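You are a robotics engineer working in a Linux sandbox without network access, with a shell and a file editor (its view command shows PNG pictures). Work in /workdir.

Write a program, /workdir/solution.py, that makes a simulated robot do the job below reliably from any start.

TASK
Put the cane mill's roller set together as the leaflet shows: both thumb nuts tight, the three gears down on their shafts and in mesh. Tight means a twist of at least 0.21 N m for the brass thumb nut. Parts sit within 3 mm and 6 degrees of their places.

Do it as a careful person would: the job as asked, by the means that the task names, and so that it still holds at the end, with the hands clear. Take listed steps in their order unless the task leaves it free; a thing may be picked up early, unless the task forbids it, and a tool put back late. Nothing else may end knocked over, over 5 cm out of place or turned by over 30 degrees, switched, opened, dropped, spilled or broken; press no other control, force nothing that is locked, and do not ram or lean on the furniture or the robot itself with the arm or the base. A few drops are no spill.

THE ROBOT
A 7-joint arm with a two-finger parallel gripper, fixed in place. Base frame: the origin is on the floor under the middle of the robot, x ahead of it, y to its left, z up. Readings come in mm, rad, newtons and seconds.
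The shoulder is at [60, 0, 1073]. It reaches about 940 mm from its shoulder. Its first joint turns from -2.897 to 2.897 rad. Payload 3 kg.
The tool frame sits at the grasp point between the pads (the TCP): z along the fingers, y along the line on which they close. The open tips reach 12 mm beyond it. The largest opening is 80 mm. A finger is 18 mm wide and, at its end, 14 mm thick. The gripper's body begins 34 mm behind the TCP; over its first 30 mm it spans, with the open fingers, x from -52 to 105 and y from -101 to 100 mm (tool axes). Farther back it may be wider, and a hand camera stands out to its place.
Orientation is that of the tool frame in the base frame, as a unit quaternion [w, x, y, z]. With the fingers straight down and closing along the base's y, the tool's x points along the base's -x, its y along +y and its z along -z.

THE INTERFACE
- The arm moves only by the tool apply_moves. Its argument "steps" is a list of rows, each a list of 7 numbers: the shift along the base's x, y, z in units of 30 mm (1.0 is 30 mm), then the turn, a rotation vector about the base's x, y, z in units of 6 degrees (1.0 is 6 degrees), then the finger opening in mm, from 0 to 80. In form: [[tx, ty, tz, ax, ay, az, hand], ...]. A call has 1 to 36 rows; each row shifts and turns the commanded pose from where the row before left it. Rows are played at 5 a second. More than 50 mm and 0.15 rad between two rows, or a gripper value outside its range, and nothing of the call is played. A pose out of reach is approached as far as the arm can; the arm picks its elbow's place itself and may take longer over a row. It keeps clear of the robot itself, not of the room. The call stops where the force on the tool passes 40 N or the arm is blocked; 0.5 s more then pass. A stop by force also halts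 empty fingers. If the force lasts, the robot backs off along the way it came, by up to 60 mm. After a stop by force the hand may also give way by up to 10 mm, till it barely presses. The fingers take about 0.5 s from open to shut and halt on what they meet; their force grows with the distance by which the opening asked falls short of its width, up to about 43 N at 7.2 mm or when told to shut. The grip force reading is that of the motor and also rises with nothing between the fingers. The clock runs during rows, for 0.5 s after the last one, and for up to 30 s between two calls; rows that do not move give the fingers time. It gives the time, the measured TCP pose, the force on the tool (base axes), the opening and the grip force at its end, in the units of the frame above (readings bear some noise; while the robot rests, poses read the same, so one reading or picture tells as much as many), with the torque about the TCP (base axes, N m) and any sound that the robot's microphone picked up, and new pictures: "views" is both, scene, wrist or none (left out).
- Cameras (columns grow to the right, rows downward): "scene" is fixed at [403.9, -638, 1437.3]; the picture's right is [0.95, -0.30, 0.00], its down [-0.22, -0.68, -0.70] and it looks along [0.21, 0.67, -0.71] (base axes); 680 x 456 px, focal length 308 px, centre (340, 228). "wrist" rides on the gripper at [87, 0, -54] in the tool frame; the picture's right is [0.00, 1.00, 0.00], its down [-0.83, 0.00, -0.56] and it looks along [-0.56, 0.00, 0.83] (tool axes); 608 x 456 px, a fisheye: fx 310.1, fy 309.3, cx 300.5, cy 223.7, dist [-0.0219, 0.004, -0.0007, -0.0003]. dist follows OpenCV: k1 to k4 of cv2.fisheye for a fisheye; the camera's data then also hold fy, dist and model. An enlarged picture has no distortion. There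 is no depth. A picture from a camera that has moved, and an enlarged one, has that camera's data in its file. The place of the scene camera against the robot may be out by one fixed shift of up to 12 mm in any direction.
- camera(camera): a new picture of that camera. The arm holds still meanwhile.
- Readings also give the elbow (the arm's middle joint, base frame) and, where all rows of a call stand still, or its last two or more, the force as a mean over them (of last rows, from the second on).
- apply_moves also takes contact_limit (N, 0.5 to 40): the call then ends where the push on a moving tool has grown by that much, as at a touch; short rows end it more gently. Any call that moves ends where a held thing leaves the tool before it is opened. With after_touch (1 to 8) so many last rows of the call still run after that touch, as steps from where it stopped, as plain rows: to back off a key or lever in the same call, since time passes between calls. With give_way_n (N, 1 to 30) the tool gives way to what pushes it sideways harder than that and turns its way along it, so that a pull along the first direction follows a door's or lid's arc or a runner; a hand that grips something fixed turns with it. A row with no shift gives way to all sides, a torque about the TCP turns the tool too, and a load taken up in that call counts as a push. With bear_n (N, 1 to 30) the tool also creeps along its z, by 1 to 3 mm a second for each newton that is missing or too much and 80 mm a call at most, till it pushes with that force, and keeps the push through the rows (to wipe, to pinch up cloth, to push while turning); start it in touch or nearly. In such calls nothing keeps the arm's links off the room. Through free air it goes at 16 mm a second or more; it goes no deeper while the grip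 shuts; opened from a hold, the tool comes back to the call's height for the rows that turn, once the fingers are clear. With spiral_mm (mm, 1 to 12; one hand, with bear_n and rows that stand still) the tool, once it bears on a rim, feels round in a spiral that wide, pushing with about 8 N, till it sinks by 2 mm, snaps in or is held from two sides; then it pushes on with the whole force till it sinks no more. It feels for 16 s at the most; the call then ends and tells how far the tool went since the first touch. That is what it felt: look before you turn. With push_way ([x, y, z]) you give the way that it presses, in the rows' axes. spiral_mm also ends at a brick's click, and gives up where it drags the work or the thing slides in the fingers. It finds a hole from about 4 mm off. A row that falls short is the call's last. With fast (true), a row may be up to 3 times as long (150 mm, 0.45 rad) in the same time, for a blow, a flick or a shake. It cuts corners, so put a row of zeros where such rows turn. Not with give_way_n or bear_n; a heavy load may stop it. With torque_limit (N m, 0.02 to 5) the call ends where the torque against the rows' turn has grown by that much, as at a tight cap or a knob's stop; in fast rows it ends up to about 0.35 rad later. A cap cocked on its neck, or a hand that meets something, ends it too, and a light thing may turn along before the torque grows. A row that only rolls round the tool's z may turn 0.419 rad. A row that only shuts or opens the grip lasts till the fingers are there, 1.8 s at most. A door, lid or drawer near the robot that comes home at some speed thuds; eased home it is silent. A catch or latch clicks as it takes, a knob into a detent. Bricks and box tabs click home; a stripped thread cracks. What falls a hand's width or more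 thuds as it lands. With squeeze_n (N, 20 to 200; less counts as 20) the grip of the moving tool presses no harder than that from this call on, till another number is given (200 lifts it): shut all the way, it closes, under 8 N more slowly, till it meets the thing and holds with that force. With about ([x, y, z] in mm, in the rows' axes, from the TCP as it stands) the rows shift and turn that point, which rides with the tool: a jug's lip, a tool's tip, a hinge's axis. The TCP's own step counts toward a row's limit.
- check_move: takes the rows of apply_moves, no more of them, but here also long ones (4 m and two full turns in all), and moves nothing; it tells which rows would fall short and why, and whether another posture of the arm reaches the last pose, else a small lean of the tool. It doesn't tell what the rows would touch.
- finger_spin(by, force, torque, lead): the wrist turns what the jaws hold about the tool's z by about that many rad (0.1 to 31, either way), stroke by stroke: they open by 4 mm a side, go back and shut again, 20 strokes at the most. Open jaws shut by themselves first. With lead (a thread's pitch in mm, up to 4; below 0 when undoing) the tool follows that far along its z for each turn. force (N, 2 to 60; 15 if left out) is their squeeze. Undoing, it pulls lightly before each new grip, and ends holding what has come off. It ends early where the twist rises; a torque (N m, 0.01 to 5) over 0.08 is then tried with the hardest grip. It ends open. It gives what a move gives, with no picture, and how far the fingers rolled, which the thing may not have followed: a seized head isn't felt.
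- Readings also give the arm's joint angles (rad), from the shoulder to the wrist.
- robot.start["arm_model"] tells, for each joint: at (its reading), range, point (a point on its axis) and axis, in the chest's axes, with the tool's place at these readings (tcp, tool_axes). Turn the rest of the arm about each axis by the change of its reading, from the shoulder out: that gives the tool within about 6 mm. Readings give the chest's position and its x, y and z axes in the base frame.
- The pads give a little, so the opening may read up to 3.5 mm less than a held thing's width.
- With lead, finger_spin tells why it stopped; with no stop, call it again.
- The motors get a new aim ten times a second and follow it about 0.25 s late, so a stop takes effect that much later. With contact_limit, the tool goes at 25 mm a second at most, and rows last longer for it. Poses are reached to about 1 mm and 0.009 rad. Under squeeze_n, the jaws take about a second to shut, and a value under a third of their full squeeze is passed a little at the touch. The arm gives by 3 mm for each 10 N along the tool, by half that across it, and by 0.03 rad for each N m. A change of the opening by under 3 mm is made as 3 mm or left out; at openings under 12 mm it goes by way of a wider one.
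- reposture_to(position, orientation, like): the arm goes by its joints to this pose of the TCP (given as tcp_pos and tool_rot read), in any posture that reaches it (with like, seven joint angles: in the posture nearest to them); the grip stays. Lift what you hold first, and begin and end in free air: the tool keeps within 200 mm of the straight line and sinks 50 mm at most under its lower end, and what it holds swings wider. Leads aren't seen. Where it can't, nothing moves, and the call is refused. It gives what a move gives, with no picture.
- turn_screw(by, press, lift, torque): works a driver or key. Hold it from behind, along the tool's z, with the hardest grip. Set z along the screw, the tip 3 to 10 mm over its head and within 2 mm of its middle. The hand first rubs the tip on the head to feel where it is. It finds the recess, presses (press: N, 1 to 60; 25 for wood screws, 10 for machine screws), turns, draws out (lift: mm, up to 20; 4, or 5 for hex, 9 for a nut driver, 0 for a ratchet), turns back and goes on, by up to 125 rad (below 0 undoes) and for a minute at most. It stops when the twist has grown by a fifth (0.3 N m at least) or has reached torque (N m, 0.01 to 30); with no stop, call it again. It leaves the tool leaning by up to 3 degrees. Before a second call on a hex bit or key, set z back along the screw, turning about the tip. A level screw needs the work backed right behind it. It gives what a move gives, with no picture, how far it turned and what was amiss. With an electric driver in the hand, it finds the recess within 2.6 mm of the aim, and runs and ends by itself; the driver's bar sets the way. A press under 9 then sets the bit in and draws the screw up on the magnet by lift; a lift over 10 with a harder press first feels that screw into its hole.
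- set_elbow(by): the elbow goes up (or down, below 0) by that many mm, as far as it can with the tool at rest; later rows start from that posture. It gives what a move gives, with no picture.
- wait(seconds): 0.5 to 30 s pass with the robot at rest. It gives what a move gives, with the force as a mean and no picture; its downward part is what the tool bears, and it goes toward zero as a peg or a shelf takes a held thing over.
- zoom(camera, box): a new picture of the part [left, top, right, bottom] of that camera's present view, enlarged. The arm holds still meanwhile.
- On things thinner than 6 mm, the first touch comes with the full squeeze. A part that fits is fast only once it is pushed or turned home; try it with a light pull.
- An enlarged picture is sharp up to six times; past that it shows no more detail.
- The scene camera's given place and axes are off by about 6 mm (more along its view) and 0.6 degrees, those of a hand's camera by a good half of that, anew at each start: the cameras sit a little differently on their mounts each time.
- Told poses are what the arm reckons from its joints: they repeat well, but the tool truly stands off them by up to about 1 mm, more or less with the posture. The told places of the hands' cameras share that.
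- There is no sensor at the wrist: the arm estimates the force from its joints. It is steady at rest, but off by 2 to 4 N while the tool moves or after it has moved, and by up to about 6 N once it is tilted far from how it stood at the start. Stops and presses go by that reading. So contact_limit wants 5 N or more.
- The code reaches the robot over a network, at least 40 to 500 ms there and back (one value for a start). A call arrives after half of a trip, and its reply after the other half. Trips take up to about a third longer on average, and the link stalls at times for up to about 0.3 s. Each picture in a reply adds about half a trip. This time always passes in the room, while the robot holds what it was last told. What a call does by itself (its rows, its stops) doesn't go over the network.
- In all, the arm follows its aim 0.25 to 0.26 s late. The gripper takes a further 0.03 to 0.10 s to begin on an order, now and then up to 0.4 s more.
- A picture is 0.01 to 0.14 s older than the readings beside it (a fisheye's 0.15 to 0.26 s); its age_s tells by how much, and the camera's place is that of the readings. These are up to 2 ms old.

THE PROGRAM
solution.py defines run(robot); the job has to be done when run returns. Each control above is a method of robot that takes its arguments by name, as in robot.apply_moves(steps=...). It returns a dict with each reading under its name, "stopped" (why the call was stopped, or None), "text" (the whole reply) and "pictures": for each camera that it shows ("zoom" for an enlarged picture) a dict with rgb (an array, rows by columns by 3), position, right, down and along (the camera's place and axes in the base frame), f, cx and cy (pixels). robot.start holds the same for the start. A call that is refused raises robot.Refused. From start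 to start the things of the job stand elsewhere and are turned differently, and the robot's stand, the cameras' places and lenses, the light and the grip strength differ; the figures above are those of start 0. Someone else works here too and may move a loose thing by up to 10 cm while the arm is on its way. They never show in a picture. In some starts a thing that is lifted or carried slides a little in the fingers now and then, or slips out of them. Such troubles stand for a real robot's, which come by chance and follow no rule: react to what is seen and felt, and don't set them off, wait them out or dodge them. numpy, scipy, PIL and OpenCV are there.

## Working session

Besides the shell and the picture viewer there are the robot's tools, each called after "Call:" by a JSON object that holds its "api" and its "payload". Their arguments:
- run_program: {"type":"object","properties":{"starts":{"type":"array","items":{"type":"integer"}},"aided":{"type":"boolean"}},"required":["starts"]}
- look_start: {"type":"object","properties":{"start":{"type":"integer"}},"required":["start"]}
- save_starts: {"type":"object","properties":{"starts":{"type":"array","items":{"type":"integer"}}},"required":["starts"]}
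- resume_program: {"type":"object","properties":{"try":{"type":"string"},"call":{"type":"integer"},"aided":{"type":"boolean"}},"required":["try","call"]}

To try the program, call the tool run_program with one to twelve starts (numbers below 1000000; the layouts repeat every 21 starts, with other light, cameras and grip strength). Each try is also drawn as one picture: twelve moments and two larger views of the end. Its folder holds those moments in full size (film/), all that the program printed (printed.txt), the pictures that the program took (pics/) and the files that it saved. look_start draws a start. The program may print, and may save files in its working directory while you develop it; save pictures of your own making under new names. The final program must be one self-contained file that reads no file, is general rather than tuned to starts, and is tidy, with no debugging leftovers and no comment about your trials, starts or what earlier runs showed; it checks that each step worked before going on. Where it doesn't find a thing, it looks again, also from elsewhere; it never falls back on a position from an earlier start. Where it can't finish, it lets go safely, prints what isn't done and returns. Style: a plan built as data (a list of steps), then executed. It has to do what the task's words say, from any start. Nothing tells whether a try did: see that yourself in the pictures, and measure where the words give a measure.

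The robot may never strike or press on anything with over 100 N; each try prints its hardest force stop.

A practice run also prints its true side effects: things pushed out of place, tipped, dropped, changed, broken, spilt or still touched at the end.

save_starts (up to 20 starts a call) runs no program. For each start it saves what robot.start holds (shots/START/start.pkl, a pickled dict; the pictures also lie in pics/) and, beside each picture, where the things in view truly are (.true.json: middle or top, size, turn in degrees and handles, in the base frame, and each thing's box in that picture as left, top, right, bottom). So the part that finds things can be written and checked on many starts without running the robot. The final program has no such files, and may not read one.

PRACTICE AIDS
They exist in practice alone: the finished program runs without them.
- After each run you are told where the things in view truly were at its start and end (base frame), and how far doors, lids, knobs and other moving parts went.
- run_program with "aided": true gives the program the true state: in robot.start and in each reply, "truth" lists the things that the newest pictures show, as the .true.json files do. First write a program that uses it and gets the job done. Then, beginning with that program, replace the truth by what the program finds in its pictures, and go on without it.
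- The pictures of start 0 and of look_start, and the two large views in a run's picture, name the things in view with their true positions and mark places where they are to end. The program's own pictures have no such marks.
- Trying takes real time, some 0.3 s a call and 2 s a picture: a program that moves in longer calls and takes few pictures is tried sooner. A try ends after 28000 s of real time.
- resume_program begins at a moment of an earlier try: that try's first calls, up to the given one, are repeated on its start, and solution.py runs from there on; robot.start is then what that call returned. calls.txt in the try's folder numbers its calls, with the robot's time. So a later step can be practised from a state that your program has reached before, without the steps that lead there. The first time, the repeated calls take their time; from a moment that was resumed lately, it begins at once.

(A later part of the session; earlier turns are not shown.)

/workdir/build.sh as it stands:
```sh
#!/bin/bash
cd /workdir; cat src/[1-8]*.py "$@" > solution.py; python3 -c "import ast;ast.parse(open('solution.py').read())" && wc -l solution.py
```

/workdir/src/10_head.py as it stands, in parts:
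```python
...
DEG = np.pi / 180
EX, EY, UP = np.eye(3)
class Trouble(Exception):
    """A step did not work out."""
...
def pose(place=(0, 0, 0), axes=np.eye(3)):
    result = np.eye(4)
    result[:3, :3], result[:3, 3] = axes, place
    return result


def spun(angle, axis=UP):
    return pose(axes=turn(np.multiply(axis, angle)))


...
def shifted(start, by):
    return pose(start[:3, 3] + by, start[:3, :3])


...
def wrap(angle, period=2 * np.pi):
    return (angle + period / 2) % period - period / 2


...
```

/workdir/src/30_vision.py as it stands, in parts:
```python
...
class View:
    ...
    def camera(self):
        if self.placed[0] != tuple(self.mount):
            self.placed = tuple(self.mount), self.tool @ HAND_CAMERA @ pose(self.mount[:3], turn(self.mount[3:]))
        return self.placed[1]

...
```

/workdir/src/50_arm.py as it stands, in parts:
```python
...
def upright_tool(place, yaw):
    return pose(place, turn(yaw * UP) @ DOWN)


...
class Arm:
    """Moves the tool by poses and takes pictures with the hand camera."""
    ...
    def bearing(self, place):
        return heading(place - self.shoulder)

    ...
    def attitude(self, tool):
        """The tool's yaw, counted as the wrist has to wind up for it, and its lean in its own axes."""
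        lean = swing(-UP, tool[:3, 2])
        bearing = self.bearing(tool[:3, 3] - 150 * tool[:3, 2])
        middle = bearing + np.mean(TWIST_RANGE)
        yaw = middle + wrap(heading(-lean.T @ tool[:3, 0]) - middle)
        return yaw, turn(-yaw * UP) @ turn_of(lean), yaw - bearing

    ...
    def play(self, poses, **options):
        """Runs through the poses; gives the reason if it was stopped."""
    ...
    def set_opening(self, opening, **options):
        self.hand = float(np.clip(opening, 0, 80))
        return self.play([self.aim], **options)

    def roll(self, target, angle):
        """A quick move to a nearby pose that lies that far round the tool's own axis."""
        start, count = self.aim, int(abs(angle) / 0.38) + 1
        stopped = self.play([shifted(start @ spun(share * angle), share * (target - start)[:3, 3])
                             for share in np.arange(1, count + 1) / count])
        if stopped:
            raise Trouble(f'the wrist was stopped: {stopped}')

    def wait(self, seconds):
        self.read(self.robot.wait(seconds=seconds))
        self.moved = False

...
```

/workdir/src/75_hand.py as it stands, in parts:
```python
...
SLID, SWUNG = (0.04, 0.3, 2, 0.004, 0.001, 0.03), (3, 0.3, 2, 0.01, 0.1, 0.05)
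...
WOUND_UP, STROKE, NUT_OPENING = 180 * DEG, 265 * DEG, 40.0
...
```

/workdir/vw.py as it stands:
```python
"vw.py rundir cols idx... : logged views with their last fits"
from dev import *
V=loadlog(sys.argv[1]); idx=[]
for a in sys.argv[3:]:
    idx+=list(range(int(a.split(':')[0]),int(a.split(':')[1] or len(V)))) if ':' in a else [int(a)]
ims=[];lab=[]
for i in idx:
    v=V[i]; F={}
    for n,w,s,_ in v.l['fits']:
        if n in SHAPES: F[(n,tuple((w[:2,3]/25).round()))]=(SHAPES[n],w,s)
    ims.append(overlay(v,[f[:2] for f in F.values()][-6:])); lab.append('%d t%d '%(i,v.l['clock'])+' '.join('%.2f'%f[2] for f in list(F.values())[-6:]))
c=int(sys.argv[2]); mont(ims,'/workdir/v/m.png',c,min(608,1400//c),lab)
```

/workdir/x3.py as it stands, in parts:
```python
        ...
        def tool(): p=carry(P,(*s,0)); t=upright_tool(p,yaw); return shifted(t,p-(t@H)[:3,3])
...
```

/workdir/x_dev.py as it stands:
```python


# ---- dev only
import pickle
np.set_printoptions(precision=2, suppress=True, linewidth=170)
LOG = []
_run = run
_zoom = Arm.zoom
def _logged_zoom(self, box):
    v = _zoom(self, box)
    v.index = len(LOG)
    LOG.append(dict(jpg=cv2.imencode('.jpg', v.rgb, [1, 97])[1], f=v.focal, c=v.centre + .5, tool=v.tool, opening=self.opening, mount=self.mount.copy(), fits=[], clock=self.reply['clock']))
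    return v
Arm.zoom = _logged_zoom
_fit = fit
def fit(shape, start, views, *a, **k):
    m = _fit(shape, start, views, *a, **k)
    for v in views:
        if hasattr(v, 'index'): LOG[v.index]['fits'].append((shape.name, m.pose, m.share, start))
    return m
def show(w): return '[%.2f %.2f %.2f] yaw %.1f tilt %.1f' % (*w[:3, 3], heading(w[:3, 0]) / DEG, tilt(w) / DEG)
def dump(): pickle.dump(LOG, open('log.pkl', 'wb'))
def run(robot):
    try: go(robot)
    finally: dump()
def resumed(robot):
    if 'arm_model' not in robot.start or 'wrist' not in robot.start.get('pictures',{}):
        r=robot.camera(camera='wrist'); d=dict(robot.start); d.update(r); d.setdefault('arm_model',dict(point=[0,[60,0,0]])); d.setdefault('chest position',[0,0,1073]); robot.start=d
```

```bash
cd /workdir; cat runs/028_start22/trace.txt | sed 's/\.0,/,/g; s/\.0\]/]/g' | cut -c1-170
```

```text
([748, -100, 870], -72, 0, [861, 879]) M0.05 F[-0.3 -1.3  0.1] tool [747.4 -99.7 876.5] yaw -8 op29.2
([748, -100, 870], -72, 0, [861, 879]) M0.05 F[-0.5 -1.3  2.4] tool [747.4 -99.6 876.5] yaw -8 op29.2
0 0 ([748, -100, 870], -93, 0, [861, 879]) M-0.04 F[-1.1 -1.4  3.3] tool [747.4 -99.9 876.5] yaw -28 op29.2
0 1 ([747, -100, 870], -112, 0, [861, 879]) M0.03 F[-0.4 -0.1  3.7] tool [746.6 -99.5 876.7] yaw -48 op29.2
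0 2 ([747, -100, 870], -133, 1, [861, 879]) M0.02 F[-0.4 -0.4  4.1] tool [747.1 -99.9 876.7] yaw -69 op29.2
0 3 ([748, -100, 870], -153, 1, [861, 879]) M0.14 F[-1.5 -0.5  3.4] tool [ 747.4 -100.4  876.7] yaw -88 op29.2
0 4 ([747, -100, 870], -173, 1, [861, 879]) M-0.03 F[ 0.4 -1.1  4.4] tool [ 746.9 -100.2  876.7] yaw -109 op29.2
0 5 ([747, -101, 870], 167, 2, [861, 879]) M0.07 F[-0.4 -1.4  4.9] tool [ 747.  -100.6  876.7] yaw -129 op29.2
0 6 ([747, -100, 870], 147, 2, [861, 879]) M-0.01 F[-1.3 -0.3  4.4] tool [ 747.3 -100.3  876.7] yaw -149 op29.2
0 7 ([748, -99, 870], 127, 2, [861, 879]) M-0.07 F[-1.4 -0.4  4.3] tool [747.7 -99.3 876.7] yaw -169 op29.2
0 8 ([748, -100, 870], 107, 2, [861, 879]) M-0.05 F[-1.6 -1.4  3.6] tool [ 747.5 -100.2  876.7] yaw 172 op29.2
0 9 ([747, -100, 870], 87, 1, [861, 879]) M0.09 F[0.4 0.  4.1] tool [ 747.3 -100.1  876.7] yaw 152 op29.2
0 10 ([747, -100, 870], 67, 1, [861, 879]) M0.04 F[-1.2 -1.7  3.5] tool [ 747.  -100.   876.6] yaw 131 op29.2
0 11 ([747, -100, 870], 47, 1, [861, 879]) M-0.01 F[-0.9 -1.9  4. ] tool [ 746.7 -100.4  876.4] yaw 112 op29.2
0 12 ([747, -100, 870], 27, 1, [861, 879]) M-0.05 F[-1.3 -0.4  4.3] tool [747.  -99.8 876.8] yaw 92 op29.2
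open ([749, -103, 866], 32, 34, [848, 884]) M0.05 F[-1.1  0.1 -0.1] tool [746.9 -99.7 876.7] yaw 91 op40.4
regrip ([744, -98, 863], 37, 0, [854, 871]) M0.00 F[-1.4 -0.9  5.5] tool [744.9 -98.6 866.3] yaw -8 op28.5
1 0 ([744, -98, 863], 17, 0, [854, 871]) M0.05 F[-0.8 -2.   5.7] tool [744.7 -98.8 866.1] yaw -28 op28.5
1 1 ([744, -98, 863], -4, 0, [854, 872]) M0.13 F[-5.1 -2.1  7.4] tool [744.4 -99.2 866.2] yaw -48 op28.5
1 2 ([744, -98, 863], -24, 1, [854, 872]) M0.15 F[-2.9 -0.9  7.2] tool [744.4 -99.7 866.7] yaw -68 op28.6
1 3 ([744, -99, 863], -44, 1, [854, 872]) M0.05 F[-3.4 -2.6  6.8] tool [ 744.3 -100.2  866.7] yaw -89 op28.6
1 4 ([744, -98, 863], -64, 1, [854, 872]) M0.01 F[-5.4 -1.2  7.3] tool [743.5 -99.8 866.5] yaw -109 op28.6
1 5 ([744, -99, 863], -84, 1, [854, 872]) M0.04 F[-6.7 -4.5  8.7] tool [743.1 -99.9 866.5] yaw -129 op28.6
1 6 ([744, -99, 863], -104, 1, [854, 872]) M0.10 F[-6.6 -3.   7.4] tool [743.  -99.8 866.4] yaw -148 op28.6
1 7 ([744, -99, 863], -124, 1, [854, 872]) M0.04 F[-10.6  -3.9   8.3] tool [742.7 -99.1 866.3] yaw -168 op28.5
1 8 ([744, -99, 863], -144, 1, [854, 872]) M0.11 F[-7.4  0.1  8. ] tool [742.6 -98.6 866.2] yaw 172 op28.6
1 9 ([744, -99, 863], -164, 1, [854, 872]) M0.14 F[-9.5 -0.9  7.5] tool [743.  -98.3 866. ] yaw 151 op28.6
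   EXTRA ['stops so far: 1, the hardest at 40 N', 'stopped in row 1: the force on the tool passed its limit at 40 N (the readings are from after the stop); the commanded 
1 10 ([744, -99, 863], -164, 0, [854, 872]) M-0.13 F[-0.9  1.1  2.2] tool [742.7 -98.  866. ] yaw 151 op28.6
   EXTRA ['stops so far: 1, the hardest at 40 N'] ['stops so far']
1 11 ([744, -99, 863], 176, 0, [854, 872]) M0.00 F[-0.2  0.4  1. ] tool [743.  -98.4 866. ] yaw 131 op28.6
   EXTRA ['stops so far: 1, the hardest at 40 N'] ['stops so far']
1 12 ([744, -99, 863], 156, 0, [854, 872]) M-0.01 F[-1.7  0.3  0.4] tool [743.2 -98.2 866.2] yaw 111 op28.6
   EXTRA ['stops so far: 1, the hardest at 40 N'] ['mean force', 'stops so far']
open ([744, -99, 863], 156, 0, [854, 871]) M0.13 F[-0.8  0.4  1.1] tool [743.3 -98.1 866.2] yaw 111 op39.4
   EXTRA ['stops so far: 1, the hardest at 40 N'] ['stops so far']
   EXTRA ['stops so far: 1, the hardest at 40 N'] ['mean force', 'stops so far']
regrip ([743, -99, 863], 156, 0, [854, 872]) M0.10 F[-1.  -0.5  0.7] tool [744.5 -99.6 869.5] yaw -8 op28.6
   EXTRA ['stops so far: 1, the hardest at 40 N'] ['stops so far']
2 0 ([744, -99, 863], 136, 1, [854, 872]) M-0.07 F[-1.4  0.4  1.2] tool [ 744.5 -100.   869.6] yaw -28 op28.6
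   EXTRA ['stops so far: 1, the hardest at 40 N'] ['stops so far']
2 1 ([744, -99, 863], 116, 0, [854, 872]) M0.04 F[-1.2 -0.3  1.3] tool [744.5 -99.5 869.6] yaw -48 op28.6
   EXTRA ['stops so far: 1, the hardest at 40 N'] ['stops so far']
2 2 ([744, -99, 863], 96, 1, [854, 872]) M0.10 F[-1.2 -0.3 -0.1] tool [ 744.6 -100.   869.6] yaw -68 op28.6
   EXTRA ['stops so far: 1, the hardest at 40 N'] ['stops so far']
2 3 ([744, -98, 863], 76, 1, [854, 872]) M0.01 F[-4.6 -3.3  2. ] tool [744.3 -99.7 869.6] yaw -88 op28.6
   EXTRA ['stops so far: 1, the hardest at 40 N'] ['stops so far']
2 4 ([744, -99, 863], 56, 1, [854, 872]) M0.12 F[-3.6 -1.   1.8] tool [ 743.8 -100.   869.4] yaw -108 op28.6
   EXTRA ['stops so far: 1, the hardest at 40 N'] ['stops so far']
2 5 ([744, -99, 863], 36, 1, [854, 872]) M-0.05 F[-6.3  0.2  1.2] tool [743.5 -99.8 869.3] yaw -128 op28.6
   EXTRA ['stops so far: 1, the hardest at 40 N'] ['stops so far']
2 6 ([744, -99, 863], 16, 1, [854, 872]) M-0.06 F[-5.7 -0.6  0.8] tool [743.4 -99.6 869.3] yaw -148 op28.6
   EXTRA ['stops so far: 1, the hardest at 40 N'] ['stops so far']
2 7 ([744, -99, 863], -4, 1, [854, 872]) M0.07 F[-4.  -1.6  1.1] tool [743.6 -98.8 869.5] yaw -168 op28.6
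   EXTRA ['stops so far: 1, the hardest at 40 N'] ['stops so far']
2 8 ([744, -99, 863], -24, 0, [854, 872]) M0.01 F[-5.   1.3  1.8] tool [743.5 -98.9 869.5] yaw 172 op28.6
   EXTRA ['stops so far: 1, the hardest at 40 N'] ['stops so far']
2 9 ([744, -99, 863], -44, 0, [854, 872]) M0.03 F[-6.1  0.6  2.4] tool [743.6 -98.5 869.4] yaw 152 op28.6
   EXTRA ['stops so far: 1, the hardest at 40 N'] ['stops so far']
2 10 ([744, -99, 863], -64, 0, [854, 872]) M0.03 F[-4.2  1.2  2. ] tool [743.7 -98.4 869.4] yaw 132 op28.6
   EXTRA ['stops so far: 1, the hardest at 40 N'] ['stops so far']
2 11 ([744, -99, 863], -84, 0, [854, 872]) M-0.03 F[-4.   2.   0.9] tool [743.9 -98.3 869.4] yaw 112 op28.6
   EXTRA ['stops so far: 1, the hardest at 40 N'] ['stops so far']
2 12 ([744, -99, 863], -104, 1, [854, 872]) M-0.08 F[-3.4  2.5  1.8] tool [743.9 -98.4 869.5] yaw 92 op28.6
   EXTRA ['stops so far: 1, the hardest at 40 N'] ['mean force', 'stops so far']
open ([744, -99, 863], -104, 0, [854, 871]) M-0.03 F[-1.1  1.4  1.1] tool [744.2 -99.7 869.2] yaw 92 op39.8
   EXTRA ['stops so far: 1, the hardest at 40 N'] ['stops so far']
   EXTRA ['stops so far: 1, the hardest at 40 N'] ['mean force', 'stops so far']
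regrip ([744, -99, 863], -104, 0, [854, 871]) M0.05 F[-1.6  0.5  1. ] tool [744.5 -99.2 870.8] yaw -8 op29.1
   EXTRA ['stops so far: 1, the hardest at 40 N'] ['stops so far']
3 0 ([744, -99, 863], -124, 0, [854, 872]) M0.02 F[-1.3  1.5  0.2] tool [744.8 -99.1 870.6] yaw -28 op29.1
   EXTRA ['stops so far: 1, the hardest at 40 N'] ['stops so far']
3 1 ([744, -99, 863], -144, 0, [854, 872]) M0.04 F[-0.2 -0.1  0.9] tool [744.7 -99.1 870.6] yaw -48 op29.1
   EXTRA ['stops so far: 1, the hardest at 40 N'] ['stops so far']
3 2 ([744, -99, 863], -164, 1, [854, 872]) M-0.03 F[-0.6 -0.6  0.6] tool [744.4 -99.6 870.6] yaw -68 op29.2
   EXTRA ['stops so far: 1, the hardest at 40 N'] ['stops so far']
3 3 ([744, -99, 863], 176, 1, [854, 872]) M0.03 F[-1.   1.   1.4] tool [744.2 -99.2 870.8] yaw -88 op29.2
   EXTRA ['stops so far: 1, the hardest at 40 N'] ['stops so far']
3 4 ([744, -99, 863], 156, 1, [854, 872]) M0.10 F[-1.6  0.5  0.2] tool [743.9 -99.7 870.9] yaw -108 op29.2
   EXTRA ['stops so far: 1, the hardest at 40 N'] ['stops so far']
3 5 ([744, -99, 863], 136, 1, [854, 872]) M-0.04 F[-5.5  0.1  1.3] tool [743.5 -99.7 870.7] yaw -128 op29.2
   EXTRA ['stops so far: 1, the hardest at 40 N'] ['stops so far']
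3 6 ([744, -99, 863], 116, 1, [854, 872]) M0.08 F[-3.6  0.2  0.7] tool [743.6 -99.5 870.6] yaw -148 op29.1
   EXTRA ['stops so far: 1, the hardest at 40 N'] ['stops so far']
3 7 ([744, -99, 863], 96, 0, [854, 872]) M0.19 F[-3.7  0.1  1.2] tool [743.7 -99.4 870.5] yaw -168 op29.1
   EXTRA ['stops so far: 1, the hardest at 40 N'] ['stops so far']
3 8 ([744, -99, 863], 76, 0, [854, 872]) M-0.08 F[-5.4  2.1  1. ] tool [743.5 -99.2 870.4] yaw 172 op29.1
   EXTRA ['stops so far: 1, the hardest at 40 N'] ['stops so far']
3 9 ([744, -99, 863], 56, 0, [854, 872]) M-0.06 F[-5.3  0.7  1.3] tool [743.9 -98.9 870.5] yaw 152 op29.1
   EXTRA ['stops so far: 1, the hardest at 40 N'] ['stops so far']
3 10 ([744, -99, 863], 36, 0, [854, 872]) M0.03 F[-4.   0.7  0.5] tool [744.  -98.7 870.5] yaw 132 op29.1
   EXTRA ['stops so far: 1, the hardest at 40 N'] ['stops so far']
3 11 ([744, -99, 863], 16, 0, [854, 872]) M-0.09 F[-4.   2.6  1.9] tool [744.  -98.8 870.5] yaw 112 op29.1
   EXTRA ['stops so far: 1, the hardest at 40 N'] ['stops so far']
3 12 ([744, -99, 863], -4, 1, [854, 872]) M0.01 F[-3.   0.9  2. ] tool [744.1 -98.9 870.6] yaw 92 op29.1
   EXTRA ['stops so far: 1, the hardest at 40 N'] ['mean force', 'stops so far']
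open ([744, -99, 863], -4, 0, [854, 871]) M0.07 F[-1.8  1.2  2. ] tool [744.4 -99.9 870.9] yaw 92 op40.0
   EXTRA ['stops so far: 1, the hardest at 40 N'] ['stops so far']
   EXTRA ['stops so far: 1, the hardest at 40 N'] ['mean force', 'stops so far']
regrip ([744, -99, 863], -4, 0, [854, 871]) M-0.08 F[-1.3 -0.1  0.4] tool [744.1 -99.5 872. ] yaw -8 op29.2
   EXTRA ['stops so far: 1, the hardest at 40 N'] ['stops so far']
4 0 ([744, -99, 863], -24, 0, [854, 872]) M-0.13 F[0.7 1.1 1.5] tool [744.1 -99.6 872. ] yaw -28 op29.2
   EXTRA ['stops so far: 1, the hardest at 40 N'] ['stops so far']
4 1 ([744, -99, 863], -44, 0, [854, 872]) M-0.02 F[0.7 0.7 1.3] tool [744.  -99.7 872.1] yaw -48 op29.2
   EXTRA ['stops so far: 1, the hardest at 40 N'] ['stops so far']
4 2 ([744, -99, 863], -64, 1, [854, 872]) M0.09 F[-0.6 -0.4  0.7] tool [744.2 -99.7 872.1] yaw -68 op29.2
   EXTRA ['stops so far: 1, the hardest at 40 N'] ['stops so far']
4 3 ([744, -99, 863], -84, 1, [854, 872]) M0.02 F[-0.8 -1.  -0.4] tool [744.1 -99.2 872.1] yaw -88 op29.2
   EXTRA ['stops so far: 1, the hardest at 40 N'] ['stops so far']
4 4 ([744, -99, 863], -104, 1, [854, 872]) M0.01 F[-1.4 -0.2  0. ] tool [743.9 -99.7 872.2] yaw -108 op29.2
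   EXTRA ['stops so far: 1, the hardest at 40 N'] ['stops so far']
4 5 ([744, -99, 863], -124, 1, [854, 872]) M-0.16 F[-4.   0.2  1.7] tool [743.9 -99.5 872.1] yaw -128 op29.2
   EXTRA ['stops so far: 1, the hardest at 40 N'] ['stops so far']
4 6 ([744, -99, 863], -144, 1, [854, 872]) M0.06 F[-5.4  0.5  1.7] tool [743.7 -99.3 872.1] yaw -148 op29.2
   EXTRA ['stops so far: 1, the hardest at 40 N'] ['stops so far']
4 7 ([744, -99, 863], -164, 1, [854, 872]) M-0.06 F[-3.4  0.8  2. ] tool [743.8 -99.1 872. ] yaw -168 op29.2
   EXTRA ['stops so far: 1, the hardest at 40 N'] ['stops so far']
4 8 ([744, -99, 863], 176, 0, [854, 872]) M0.11 F[-4.1  1.3  0.4] tool [743.8 -99.1 872. ] yaw 172 op29.2
   EXTRA ['stops so far: 1, the hardest at 40 N'] ['stops so far']
4 9 ([744, -99, 863], 156, 0, [854, 872]) M0.01 F[-3.9  1.6 -0.5] tool [744.2 -98.9 872. ] yaw 152 op29.2
   EXTRA ['stops so far: 1, the hardest at 40 N'] ['stops so far']
4 10 ([744, -99, 863], 136, 0, [854, 872]) M-0.02 F[-3.9 -0.4  2.3] tool [744.2 -99.  871.9] yaw 132 op29.2
   EXTRA ['stops so far: 1, the hardest at 40 N'] ['stops so far']
4 11 ([744, -99, 863], 116, 1, [854, 872]) M0.05 F[-4.9  2.  -0.4] tool [744.3 -98.9 872. ] yaw 112 op29.2
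   EXTRA ['stops so far: 1, the hardest at 40 N'] ['stops so far']
4 12 ([744, -99, 863], 96, 1, [854, 872]) M0.19 F[-4.9  2.7  1.7] tool [744.3 -98.9 872. ] yaw 92 op29.2
   EXTRA ['stops so far: 1, the hardest at 40 N'] ['mean force', 'stops so far']
open ([744, -99, 863], 96, 0, [854, 871]) M-0.09 F[0.3 1.7 1.5] tool [744.6 -99.  872.4] yaw 92 op40.2
```

```bash
cd /workdir
export OMP_NUM_THREADS=1 OPENBLAS_NUM_THREADS=1; for s in 29 35; do echo == $s; grep "roll z\|lower to -2.0" runs/023_start$s/log.txt | sed 's/.*roll z\([0-9.]*\) F\[\(.*\)\] M\[.* \([-0-9.]*\) *\] .*/z\1 F\2 M\3/' | tr -s ' ' | tr '\n' ';'; echo; done; python3 vw.py runs/023_start22 3 61 62 63
```

```text
== 29
t428 v63 lower to -2.0: [-0.39 0.15 7.78];z877.3 F-7.4 -7.1 7.5 M0.11;z876.5 F-6.2 -4.5 3. M;z875.6 F-11.8 -5.3 5.2 M0.21;z873.6 F-5.6 -3.9 0. M0.21;z872.6 F-7.3 -3.2 3.8 M0.19;z871.2 F-7.6 -3.2 2.8 M0.29;z869.6 F 1.5 -9.9 0.5 M0.17;z867.9 F 0.8 -9.2 0.3 M0.16;z867.8 F 2.4 -9.7 -0.2 M0.36;t597 v73 lower to -2.0: [-0.96 1.22 6.16];z875.1 F-7.8 -2.5 1.4 M0.17;z875.0 F-7.2 0.7 0.8 M0.18;z872.9 F-10.2 -0.7 2.3 M0.16;z871.6 F-7.1 1.2 -0.1 M0.09;z869.8 F-9. -1.2 -0.6 M0.09;z869.0 F-10.5 -1.9 -0.5 M0.09;z868.2 F-1.2 -4. -1.2 M0.41;
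== 35
t370 v58 lower to -2.0: [ 0.45 -0.08 5.59];z875.8 F-2.4 -4.8 4.9 M0.09;z873.5 F-5.3 -4.7 3.9 M0.15;z872.2 F-3.2 -4.1 1.3 M0.01;z870.9 F-2.8 -4.9 0.7 M0.03;z869.6 F-2.4 -5.9 3.2 M-0.07;z868.7 F-1.8 -5.6 4.6 M-0.07;z867.5 F 1.3 -6.2 1.5 M;z870.5 F 1.7 -2.8 1.1 M-0.21;t534 v72 lower to -2.0: [-0.09 -0.05 6.24];z875.9 F-3.6 -1.9 3.2 M0.08;z875.1 F-4.7 -1.2 0.1 M0.14;z873.4 F-4.1 -1.9 2. M-0.21;z872.5 F-3.3 -3. 1.2 M-0.02;z870.7 F-3. -2.7 0.4 M0.06;z869.5 F-3.7 -2.5 0.6 M-0.08;z868.9 F-1.5 -2.1 1. M0.12;z871.1 F-0.5 -3.8 2.9 M0.01;z870.7 F-0.3 -3.2 0.2 M0.06;
```

View /workdir/v/m.png

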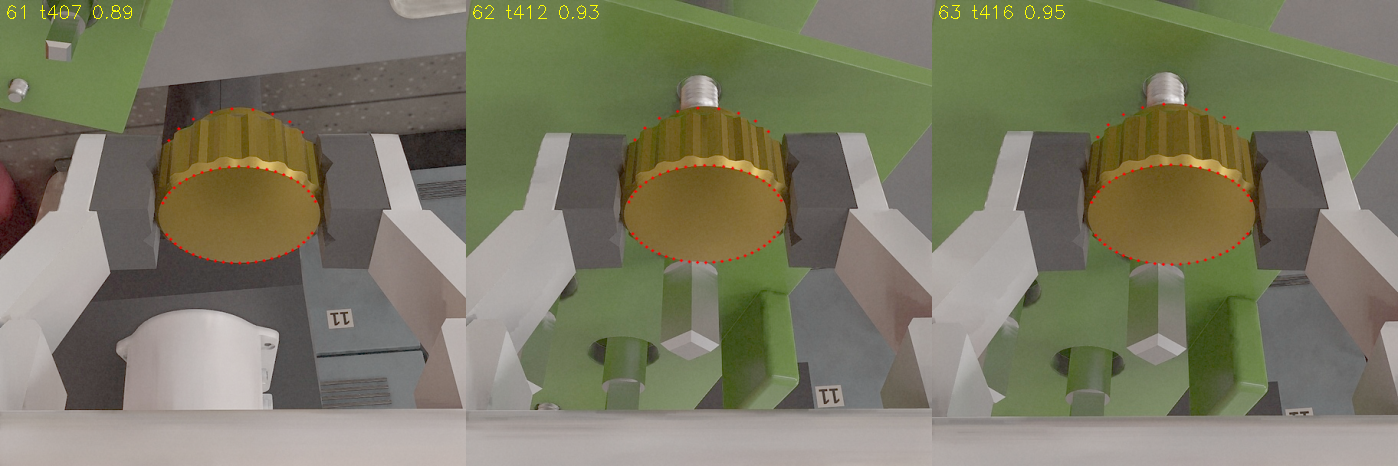

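```bash
cd /workdir && grep "t37[0-9] \|t36[5-9] " runs/023_start35/log.txt | cut -c1-150; awk '$2>366 && $2<376' runs/023_start35/calls.txt | tr '\n' ';'; grep -h " measure \[" runs/023_start{22,29,35}/log.txt | awk '{for(i=1;i<=NF;i++) if($i=="moved" && $(i+1)>0.9) print}' | cut -c1-110; cat > x8.py <<'E'
KNOWN=('clock','tcp_pos','tool_rot','contact_force','mean force','moment','opening','finger_force','joint angles','elbow','chest position','chest axes','taken','stops so far',"joints allow a turn about the tool's z of")
def go(robot):
    resumed(robot); arm=Arm(robot); arm.hand=0; out=open('trace.txt','w')
    def say(*a,**k): print(*a,file=out,flush=True,**k)
    rd=Arm.read
    def read(self,r):
        extra=[l[:100] for l in r['text'].split('\n') if l.split(':')[0] not in KNOWN and l.strip()]
        if extra: say('   EXTRA',extra)
        return rd(self,r)
    Arm.read=read
    def nut():
        r=robot.camera(camera='wrist'); return [t for t in r['truth'] if 'nut' in t['name'] and t['centre'][2]>850][0]
    def st():
        t=nut(); return 'y%.0f z%.0f,%.0f,%.0f t%d M%.2f Fz%.0f T%.1f|'%(t['yaw'],t['foot_top_z'][0],t['centre'][2],t['foot_top_z'][1],t['tilt'],arm.reply['moment'][2],arm.force[2],arm.tool[2,3])
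    say(nut()['centre'],arm.tool[:3,3],st()); xy=arm.tool[:2,3].copy()
    arm.go(shifted(arm.aim,-UP)); say(st())
    for k in range(10):
        if k:
            a=arm.attitude(arm.aim)[2]-WOUND_UP
            arm.roll(pose((*xy,nut()['foot_top_z'][0]+16),(arm.aim@spun(a))[:3,:3]),a)
            arm.set_opening(0,squeeze_n=200)
        say('\nstroke',k,st(),end=' ')
        for j in range(4):
            arm.play([shifted(arm.aim@spun(i*22*DEG),-.076*i*UP) for i in (1,2,3)])
            say(st(),end=' ')
        if k==0:
            z=arm.aim.copy(); s=arm.go(shifted(arm.aim,6*UP),stride=1.5,contact_limit=6.5); say('\npull',(s or '')[:30],st()); arm.go(z)
        arm.set_opening(40)
E
./build.sh x_dev.py x8.py
```

```text
t367 v58 measure [-0.2  -0.01 16.82] slant -0.1 moved 0.03 m0.79,0.79
t370 v58 play {'contact_limit': 6.5} [321.2 512.5 876.6] F[-1.2 -0.9  0.1] op28.9 g22  TOUCH
t370 v58 lower to -2.0: [ 0.45 -0.08  5.59]
t372 v58 play {'squeeze_n': 200} [321.2 512.4 876.6] F[-1.2 -1.4  2.5] op28.9 g22  
t376 v58 roll z875.8 F[-2.4 -4.8  4.9] M[ 0.24 -0.13  0.09] op28.8 g22 miss 0.4 
t379 v58 play {'squeeze_n': 200} [320.  512.  875.8] F[-0.9 -1.1  1.1] op28.8 g22  
190 367.2 s wait;191 367.6 s zoom;192 370.2 s apply_moves;193 371.4 s apply_moves;194 372.5 s apply_moves;t202 v25 measure [-38.78   0.07  90.86] slant -21.5 moved 104.02 m0.35,0.65
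t206 v26 measure [-34.26   0.02  91.47] slant -19.5 moved 4.56 m0.56,0.71
t213 v27 measure [ 4.11  0.   97.65] slant 4.8 moved 38.86 m0.34,0.66
t412 v62 measure [-3.08 -0.   17.73] slant -1.3 moved 3.28 m0.70,0.78
t723 v85 measure [ 0.04 -0.2  19.12] slant 0.1 moved 1.14 m0.64,0.67
t181 v25 measure [ 2.5  -0.1  96.74] slant 0.6 moved 2.20 m0.51,0.60
t285 v41 measure [41.54  0.14 90.32] slant 26.0 moved 1.61 m0.62,0.69
t167 v21 measure [-35.03   0.01  90.5 ] slant -20.3 moved 97.33 m0.22,0.64
t171 v22 measure [-30.32  -0.02  92.59] slant -17.0 moved 5.15 m0.50,0.68
t175 v23 measure [-10.26  -0.17  97.95] slant -3.3 moved 20.76 m0.46,0.60
t180 v24 measure [-5.72 -0.24 98.17] slant -0.6 moved 4.54 m0.55,0.64
t266 v40 measure [16.42  0.01 96.01] slant 10.1 moved 1.27 m0.68,0.74
t272 v42 measure [16.72 -0.01 97.35] slant 10.9 moved 1.37 m0.69,0.77
t791 v102 measure [ 0.76 -0.06 18.51] slant 4.4 moved 1.73 m0.51,0.71
t886 v120 measure [ 1.57 -0.05 25.78] slant 5.6 moved 1.36 m0.53,0.76
t899 v121 measure [ 3.5  -0.09 25.25] slant 10.1 moved 2.00 m0.61,0.78
1858 solution.py
```

Call:
{"api": "resume_program", "payload": {"try": "023_start35", "call": 192, "aided": true}}

```text
start 35: the program ran to its end; ended at 505 s after 135 calls; force stops 0; side effects: none; picture: runs/029_start35/film.png
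truly, at the start (base frame, mm): cane mill frame middle [400.0, 554.0, 800.0], turned -152.0 degrees; large mill roller middle [237.0, 520.0, 767.0], turned 165.0 degrees; brass bush middle [642.0, 126.0, 747.0], turned 58.0 degrees; large gear middle [504.0, 221.0, 755.0], turned -45.0 degrees; small mill roller middle [78.0, 817.0, 803.0], turned 132.0 degrees; brass bush middle [555.0, 272.0, 751.0], turned 45.0 degrees; small gear middle [442.0, 283.0, 755.0], turned -28.0 degrees; small mill roller middle [209.0, 705.0, 803.0], turned -130.0 degrees; brass bush middle [589.0, 190.0, 751.0], turned -144.0 degrees; small gear middle [553.0, 140.0, 755.0], turned 33.0 degrees; bearing plate middle [697.0, 213.0, 769.0], turned 132.0 degrees; brass thumb nut middle [52.0, 767.0, 753.0], turned -138.0 degrees; brass thumb nut middle [192.0, 809.0, 753.0], turned -5.0 degrees
truly, at the end (base frame, mm): cane mill frame middle [399.0, 553.0, 800.0], turned -152.0 degrees; large mill roller middle [407.0, 537.0, 822.0], turned 178.0 degrees; brass bush middle [642.0, 126.0, 747.0], turned 58.0 degrees; large gear middle [504.0, 221.0, 755.0], turned -45.0 degrees; small mill roller middle [423.0, 585.0, 822.0], turned 98.0 degrees; brass bush middle [555.0, 272.0, 751.0], turned 45.0 degrees; small gear middle [442.0, 283.0, 755.0], turned -28.0 degrees; small mill roller middle [359.0, 551.0, 822.0], turned -122.0 degrees; brass bush middle [589.0, 190.0, 751.0], turned -144.0 degrees; small gear middle [553.0, 140.0, 755.0], turned 33.0 degrees; bearing plate middle [398.0, 556.0, 863.0], turned -152.0 degrees; brass thumb nut middle [319.0, 511.0, 863.0], turned -40.0 degrees; brass thumb nut middle [192.0, 809.0, 753.0], turned -5.0 degrees; roller tray middle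 [114.0, 737.0, 748.0], turned -53.0 degrees; gear tray middle [576.0, 293.0, 748.0], turned -45.0 degrees; leaflet middle [671.0, 654.0, 873.0], turned -45.0 degrees
```

```bash
cd /workdir; cat runs/029_start35/trace.txt | cut -c1-260
```

```text
[320.0, 512.0, 869.0] [321.2 512.7 876.5] y-9 z860,869,878 t0 M-0.05 Fz0 T876.5|
y-9 z860,869,878 t0 M-0.04 Fz2 T876.5|

stroke 0 y-9 z860,869,878 t0 M-0.04 Fz2 T876.5| y-76 z860,869,878 t0 M0.11 Fz4 T876.5| y-142 z860,869,877 t0 M-0.04 Fz6 T876.1| y152 z860,868,877 t0 M-0.04 Fz5 T876.0| y86 z859,868,877 t0 M0.01 Fz4 T875.8|    EXTRA ['stopped in row 4: the force on the tool cha

pull stopped in row 4: the force on y86 z859,868,877 t0 M0.02 Fz-1 T875.8|

stroke 1 y84 z859,868,877 t0 M0.00 Fz1 T875.2| y18 z859,868,877 t0 M0.16 Fz5 T875.0| y-53 z859,868,876 t0 M0.02 Fz5 T874.7| y-119 z859,867,876 t0 M0.08 Fz6 T874.5| y175 z858,867,876 t0 M0.07 Fz7 T874.1| 
stroke 2 y173 z858,867,876 t0 M-0.08 Fz1 T873.8| y106 z858,867,876 t0 M0.08 Fz2 T873.3| y36 z858,867,875 t0 M0.04 Fz3 T872.8| y-30 z858,866,875 t0 M0.01 Fz3 T872.9| y-96 z857,866,875 t0 M-0.17 Fz2 T872.6| 
stroke 3 y-97 z857,866,875 t0 M0.06 Fz1 T872.6| y-164 z857,866,875 t0 M0.00 Fz2 T872.5| y126 z857,866,874 t0 M0.18 Fz4 T872.3| y60 z857,866,874 t0 M-0.03 Fz5 T871.8| y-6 z857,865,874 t0 M0.01 Fz5 T871.5| 
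stroke 4 y-7 z857,865,874 t0 M0.03 Fz0 T872.4| y-73 z856,865,874 t0 M-0.07 Fz1 T872.5| y-144 z856,865,874 t0 M-0.09 Fz6 T872.4| y150 z856,865,873 t0 M-0.19 Fz5 T872.2| y84 z856,864,873 t0 M-0.02 Fz5 T871.8| 
stroke 5 y83 z856,864,873 t0 M-0.06 Fz0 T870.7| y16 z855,864,873 t0 M0.16 Fz2 T870.6| y-53 z855,864,873 t0 M-0.04 Fz4 T870.4| y-120 z855,864,872 t0 M0.08 Fz4 T870.1| y174 z855,863,872 t0 M-0.04 Fz3 T870.1| 
stroke 6 y174 z855,863,872 t0 M0.05 Fz0 T870.3| y108 z854,863,872 t0 M-0.11 Fz2 T870.0| y36 z854,863,872 t0 M0.04 Fz5 T869.7| y-26 z854,863,871 t0 M0.12 Fz2 T869.2| y-34 z854,863,871 t0 M0.27 Fz3 T868.9| 
stroke 7 y-34 z854,863,871 t0 M0.06 Fz-0 T868.6| y-34 z854,863,871 t0 M0.17 Fz-0 T868.8| y-36 z854,863,871 t0 M0.13 Fz0 T867.5| y-37 z854,863,871 t0 M0.05 Fz0 T867.4| y-37 z854,863,871 t0 M-0.06 Fz2 T867.2| 
stroke 8 y-37 z854,863,871 t0 M0.02 Fz1 T868.6| y-38 z854,863,871 t0 M0.14 Fz0 T868.6| y-38 z854,863,871 t0 M0.31 Fz2 T867.7| y-39 z854,863,871 t0 M0.00 Fz-0 T867.8| y-39 z854,863,871 t0 M0.01 Fz2 T867.9| 
stroke 9 y-39 z854,863,871 t0 M0.10 Fz-0 T869.2| y-40 z854,863,871 t0 M0.06 Fz-0 T868.7| y-40 z854,863,871 t0 M0.21 Fz0 T867.0| y-40 z854,863,871 t0 M0.00 Fz0 T868.0| y-40 z854,863,871 t0 M-0.02 Fz1 T867.8| 
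```

```bash
cd /workdir
tail -2 runs/029_start35/calls.txt; python3 - <<'E'
s=open('/workdir/x8.py').read()
s=s[:s.index("    say(nut()['centre']")].replace("if extra: say","if extra and 'stopped in' not in extra[0]: say")+'''    arm.hand=40; xy=arm.tool[:2,3].copy(); say(st())
    def home(tw,z=870.2):
        a=arm.attitude(arm.aim)[2]-tw*DEG
        arm.roll(pose((*xy,z),(arm.aim@spun(a))[:3,:3]),a)
    for grip in (0,1):
        for lim in (.15,.2,.25,.3,.35,.4,.5,.6):
            res=[]
            if not grip and lim>.3: break
            for k in range(5):
                home(120-37*k)
                if grip: arm.set_opening(0,squeeze_n=200)
                s=arm.play([arm.aim@spun(k*3*DEG) for k in range(1,6)],torque_limit=lim); res.append((s[15] if s else '-')+'(%.2f)'%arm.reply['moment'][2])
                if grip: arm.set_opening(40)
            say('grip',grip,lim,*res,st())
    home(60,875); arm.set_opening(0,squeeze_n=200)
    for k in range(14):
        arm.play([shifted(arm.aim,-UP)]); f=arm.force[2]; z=arm.tool[2,3]; arm.wait(1.0); say('push',k,'F %.1f z %.1f then F %.1f z %.1f'%(f,z,arm.force[2],arm.tool[2,3]))
        if arm.tool[2,3]<868: break
    arm.aim=arm.tool; arm.set_opening(40)
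'''
open('/workdir/x8.py','w').write(s)
E
./build.sh x_dev.py x8.py
```

```text
326 502.8 s camera
327 504.4 s apply_moves
1863 solution.py
```

Call:
{"api": "resume_program", "payload": {"try": "029_start35", "call": 327, "aided": true}}

```text
start 35: the program crashed; ended at 519 s after 11 calls; force stops 0; side effects: none; picture: runs/030_start35/film.png
truly, at the start (base frame, mm): cane mill frame middle [400.0, 554.0, 800.0], turned -152.0 degrees; large mill roller middle [237.0, 520.0, 767.0], turned 165.0 degrees; brass bush middle [642.0, 126.0, 747.0], turned 58.0 degrees; large gear middle [504.0, 221.0, 755.0], turned -45.0 degrees; small mill roller middle [78.0, 817.0, 803.0], turned 132.0 degrees; brass bush middle [555.0, 272.0, 751.0], turned 45.0 degrees; small gear middle [442.0, 283.0, 755.0], turned -28.0 degrees; small mill roller middle [209.0, 705.0, 803.0], turned -130.0 degrees; brass bush middle [589.0, 190.0, 751.0], turned -144.0 degrees; small gear middle [553.0, 140.0, 755.0], turned 33.0 degrees; bearing plate middle [697.0, 213.0, 769.0], turned 132.0 degrees; brass thumb nut middle [52.0, 767.0, 753.0], turned -138.0 degrees; brass thumb nut middle [192.0, 809.0, 753.0], turned -5.0 degrees
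truly, at the end (base frame, mm): cane mill frame middle [399.0, 553.0, 800.0], turned -152.0 degrees; large mill roller middle [407.0, 537.0, 822.0], turned 178.0 degrees; brass bush middle [642.0, 126.0, 747.0], turned 58.0 degrees; large gear middle [504.0, 221.0, 755.0], turned -45.0 degrees; small mill roller middle [423.0, 585.0, 822.0], turned 98.0 degrees; brass bush middle [555.0, 272.0, 751.0], turned 45.0 degrees; small gear middle [442.0, 283.0, 755.0], turned -28.0 degrees; small mill roller middle [359.0, 551.0, 822.0], turned -122.0 degrees; brass bush middle [589.0, 190.0, 751.0], turned -144.0 degrees; small gear middle [553.0, 140.0, 755.0], turned 33.0 degrees; bearing plate middle [398.0, 556.0, 863.0], turned -152.0 degrees; brass thumb nut middle [319.0, 511.0, 863.0], turned -40.0 degrees; brass thumb nut middle [192.0, 809.0, 753.0], turned -5.0 degrees; roller tray middle [114.0, 737.0, 748.0], turned -53.0 degrees; gear tray middle [576.0, 293.0, 748.0], turned -45.0 degrees; leaflet middle [671.0, 654.0, 873.0], turned -45.0 degrees
Traceback (most recent call last):
  File "solution.py", line 1826, in run
    try: go(robot)
         ~~^^^^^^^
  File "solution.py", line 1854, in go
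    home(120-37*k)
    ~~~~^^^^^^^^^^
  File "solution.py", line 1848, in home
    arm.roll(pose((*xy,z),(arm.aim@spun(a))[:3,:3]),a)
    ~~~~~~~~^^^^^^^^^^^^^^^^^^^^^^^^^^^^^^^^^^^^^^^^^^
  File "solution.py", line 891, in roll
    stopped = self.play([shifted(start @ spun(share * angle), share * (target - start)[:3, 3])
  File "solution.py", line 849, in play
    stopped = self.read(self.robot.apply_moves(steps=self.rows(batch), **options))['stopped']
                        ~~~~~~~~~~~~~~~~~~~~~~^^^^^^^^^^^^^^^^^^^^^^^^^^^^^^^^^^^
Refused: row 1 steps farther than a row can; nothing moved
```

```bash
cd /workdir; cat runs/030_start35/trace.txt | cut -c1-200
```

```text
y-40 z854,863,871 t0 M-0.02 Fz0 T867.7|
```

```bash
cd /workdir && python3 - <<'E'
p='src/50_arm.py'; s=open(p).read()
a=s.index("    def roll(self"); b=s.index("    def wait(self")
s=s[:a]+'''    def roll(self, angle, advance=0.0):
        """A quick turn about the tool's own axis; the tool advances that little way along it."""
        count = int(abs(angle) / 0.38) + 1
        stopped = self.play([self.aim @ pose(share * advance * UP) @ spun(share * angle)
                             for share in np.arange(1, count + 1) / count])
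        if stopped:
            raise Trouble(f'the wrist was stopped: {stopped}')

    def wind(self, target, **options):
        """Goes to a nearby pose that lies far round the tool's own axis."""
        self.roll(self.attitude(self.aim)[0] - self.attitude(target)[0])
        return self.go(target, **options)

'''+s[b:]
open(p,'w').write(s)
s=open('x8.py').read()
s=s.replace('''        a=arm.attitude(arm.aim)[2]-tw*DEG
        arm.roll(pose((*xy,z),(arm.aim@spun(a))[:3,:3]),a)
''','''        arm.wind(upright_tool((*xy,z),arm.bearing(arm.tool[:3,3])+tw*DEG))
''')
open('x8.py','w').write(s)
E
./build.sh x_dev.py x8.py
```

```text
1867 solution.py
```

Call:
{"api": "resume_program", "payload": {"try": "029_start35", "call": 327, "aided": true}}

```text
start 35: the program ran to its end; ended at 894 s after 306 calls; force stops 0; side effects: none; picture: runs/031_start35/film.png
truly, at the start (base frame, mm): cane mill frame middle [400.0, 554.0, 800.0], turned -152.0 degrees; large mill roller middle [237.0, 520.0, 767.0], turned 165.0 degrees; brass bush middle [642.0, 126.0, 747.0], turned 58.0 degrees; large gear middle [504.0, 221.0, 755.0], turned -45.0 degrees; small mill roller middle [78.0, 817.0, 803.0], turned 132.0 degrees; brass bush middle [555.0, 272.0, 751.0], turned 45.0 degrees; small gear middle [442.0, 283.0, 755.0], turned -28.0 degrees; small mill roller middle [209.0, 705.0, 803.0], turned -130.0 degrees; brass bush middle [589.0, 190.0, 751.0], turned -144.0 degrees; small gear middle [553.0, 140.0, 755.0], turned 33.0 degrees; bearing plate middle [697.0, 213.0, 769.0], turned 132.0 degrees; brass thumb nut middle [52.0, 767.0, 753.0], turned -138.0 degrees; brass thumb nut middle [192.0, 809.0, 753.0], turned -5.0 degrees
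truly, at the end (base frame, mm): cane mill frame middle [397.0, 550.0, 800.0], turned -151.0 degrees; large mill roller middle [406.0, 534.0, 822.0], turned 179.0 degrees; brass bush middle [642.0, 126.0, 747.0], turned 58.0 degrees; large gear middle [504.0, 221.0, 755.0], turned -45.0 degrees; small mill roller middle [420.0, 582.0, 822.0], turned 99.0 degrees; brass bush middle [555.0, 272.0, 751.0], turned 45.0 degrees; small mill roller middle [358.0, 547.0, 822.0], turned -121.0 degrees; brass bush middle [589.0, 190.0, 751.0], turned -144.0 degrees; small gear middle [553.0, 140.0, 755.0], turned 33.0 degrees; bearing plate middle [396.0, 553.0, 863.0], turned -151.0 degrees; brass thumb nut middle [318.0, 507.0, 863.0], turned -41.0 degrees; brass thumb nut middle [192.0, 809.0, 753.0], turned -5.0 degrees; roller tray middle [114.0, 737.0, 748.0], turned -53.0 degrees; gear tray middle [576.0, 293.0, 748.0], turned -45.0 degrees; leaflet middle [671.0, 654.0, 873.0], turned -45.0 degrees
```

```bash
cd /workdir; cat runs/031_start35/trace.txt | cut -c1-200
```

```text
y-40 z854,863,871 t0 M-0.02 Fz0 T867.7|
grip 0 0.15 3(0.07) -(0.00) -(-0.11) -(0.01) -(0.06) y-40 z854,863,871 t0 M0.06 Fz0 T870.5|
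grip 0 0.2 -(-0.10) -(0.08) -(-0.10) -(0.11) -(0.05) y-40 z854,863,871 t0 M0.05 Fz2 T870.3|
grip 0 0.25 -(-0.09) -(-0.04) -(-0.16) -(0.10) -(-0.12) y-40 z854,863,871 t0 M-0.12 Fz0 T870.2|
grip 0 0.3 -(0.04) -(0.15) -(-0.06) -(-0.04) -(-0.05) y-40 z854,863,871 t0 M-0.05 Fz0 T870.7|
grip 1 0.15 2(0.22) 2(-0.10) 2(-0.11) 3(-0.26) 2(-0.26) y-39 z854,863,871 t0 M-0.09 Fz1 T870.4|
grip 1 0.2 2(-0.11) -(0.00) 2(-0.12) 3(-0.18) 2(-0.13) y-39 z854,863,871 t0 M-0.15 Fz-0 T870.3|
grip 1 0.25 -(0.12) 3(-0.09) 5(-0.24) 3(-0.22) 2(-0.06) y-39 z854,863,871 t0 M0.09 Fz1 T870.2|
grip 1 0.3 -(0.06) -(0.03) -(0.21) -(0.32) 2(-0.15) y-39 z854,863,871 t0 M-0.19 Fz1 T870.3|
grip 1 0.35 3(0.02) -(-0.02) -(0.17) -(0.13) -(0.11) y-40 z854,863,871 t0 M-0.19 Fz-0 T870.0|
grip 1 0.4 2(0.16) -(0.13) -(0.26) -(0.11) -(0.19) y-40 z854,863,871 t0 M-0.06 Fz1 T870.3|
grip 1 0.5 -(0.20) -(0.15) -(0.32) 4(0.01) -(0.20) y-41 z854,863,871 t0 M-0.02 Fz0 T870.5|
grip 1 0.6 -(0.23) -(0.15) -(0.17) -(0.19) -(0.24) y-41 z854,863,871 t0 M-0.07 Fz1 T870.4|
push 0 F 4.9 z 874.2 then F 4.9 z 874.2
push 1 F 6.5 z 874.2 then F 6.8 z 874.1
push 2 F 9.5 z 874.1 then F 9.2 z 874.1
push 3 F 11.6 z 874.1 then F 11.0 z 874.1
push 4 F 13.4 z 874.1 then F 13.4 z 874.0
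push 5 F 15.8 z 874.0 then F 15.8 z 874.0
push 6 F 17.9 z 873.9 then F 17.9 z 873.9
push 7 F 17.2 z 871.6 then F 17.0 z 871.6
push 8 F 18.6 z 871.6 then F 18.9 z 871.6
push 9 F 19.3 z 871.5 then F 19.1 z 871.5
push 10 F 21.4 z 871.5 then F 21.2 z 871.5
push 11 F 23.8 z 871.5 then F 23.4 z 871.4
push 12 F 26.0 z 871.4 then F 25.5 z 871.4
push 13 F 28.1 z 871.4 then F 27.8 z 871.4
```

```bash
cd /workdir
awk '$2>566 && $2<571' runs/023_start22/calls.txt | tr '\n' ';'; python3 - <<'E'
s=open('/workdir/x8.py').read()
s=s[:s.index("    def nut():")]+'''    def nut():
        r=robot.camera(camera='wrist'); T=r['truth']; t=min([t for t in T if 'nut' in t['name']],key=lambda t:np.linalg.norm(np.subtract(t['centre'],arm.tool[:3,3])))
        return t
    def y(): return int(nut()['yaw'])
    t=nut(); say(t['centre'],t['foot_top_z'],arm.tool[:3,3]); xy=np.array([583.6,-16.5])
    def home(tw,z=870.2):
        arm.wind(upright_tool((*xy,z),arm.bearing(arm.tool[:3,3])+tw*DEG))
    def stroke(n,z=870.2,adv=0):
        home(180,z); arm.set_opening(0,squeeze_n=n); arm.roll(265*DEG,adv); m=arm.reply['moment'][2]; arm.set_opening(40); return '%d(%.2f)'%(y(),m)
    arm.go(shifted(arm.aim,-UP)); arm.roll(265*DEG,.92); arm.set_opening(40)
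    last=y()
    for k in range(10):
        t=nut(); r=stroke(20,t['foot_top_z'][0]+16,.5); say(r,t['centre'],end=' ')
        if abs(wrap(y()-last,360))<25: break
        last=y()
    def undo():
        home(0); arm.set_opening(0,squeeze_n=200); arm.roll(-100*DEG); arm.set_opening(40); say('\\nundone',y(),end=' ')
    def moments(n):
        home(100); arm.set_opening(0,squeeze_n=n); out=[]
        for k in range(12): arm.play([arm.aim@spun(j*3*DEG) for j in (1,2,3)]); out.append(arm.reply['moment'][2])
        arm.set_opening(40); return 'M%.2f+-%.2f y%d'%(np.mean(out),np.std(out),y())
    say('\\n20:',stroke(20),stroke(20),moments(20))
    undo(); say('22:',stroke(22),stroke(22),stroke(22),moments(22))
    def press(n,f):
        home(180,875); arm.set_opening(0,squeeze_n=n); arm.go(shifted(arm.aim,-f*.45*UP),stride=2); a='F%.0f z%.1f'%(arm.force[2],arm.tool[2,3]); arm.roll(120*DEG); a+=' F%.0f z%.1f M%.2f'%(arm.force[2],arm.tool[2,3],arm.reply['moment'][2]); arm.aim=arm.tool; arm.set_opening(40); return a+' y%d'%y()
    def slow(n):
        home(180); arm.set_opening(0,squeeze_n=n); arm.play([arm.aim@spun(j*4*DEG) for j in range(1,37)]); arm.set_opening(40); return y()
    def quick(n):
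        home(180); arm.set_opening(0,squeeze_n=n); arm.play([arm.aim@spun(j*.44) for j in range(1,11)],fast=True); arm.set_opening(40); return y()
    def high(n,z): return stroke(n,z)
    for name,f in (('slow',lambda:slow(22)),('quick',lambda:quick(22)),('z866.8',lambda:high(22,866.8)),('z873',lambda:high(22,873)),('z877',lambda:high(22,877)),('press',lambda:press(22,25))):
        undo()
        try: say(name,f(),f(),f())
        except Exception as e: say(name,'ERR',str(e)[:80]); arm.aim=arm.tool; arm.set_opening(40)
    for n in (26,32,40):
        undo(); say(n,stroke(n),stroke(n),stroke(n),moments(n))
'''
open('/workdir/x8.py','w').write(s)
E
./build.sh x_dev.py x8.py
```

```text
280 568.0 s apply_moves;281 569.2 s apply_moves;282 570.3 s apply_moves;1881 solution.py
```

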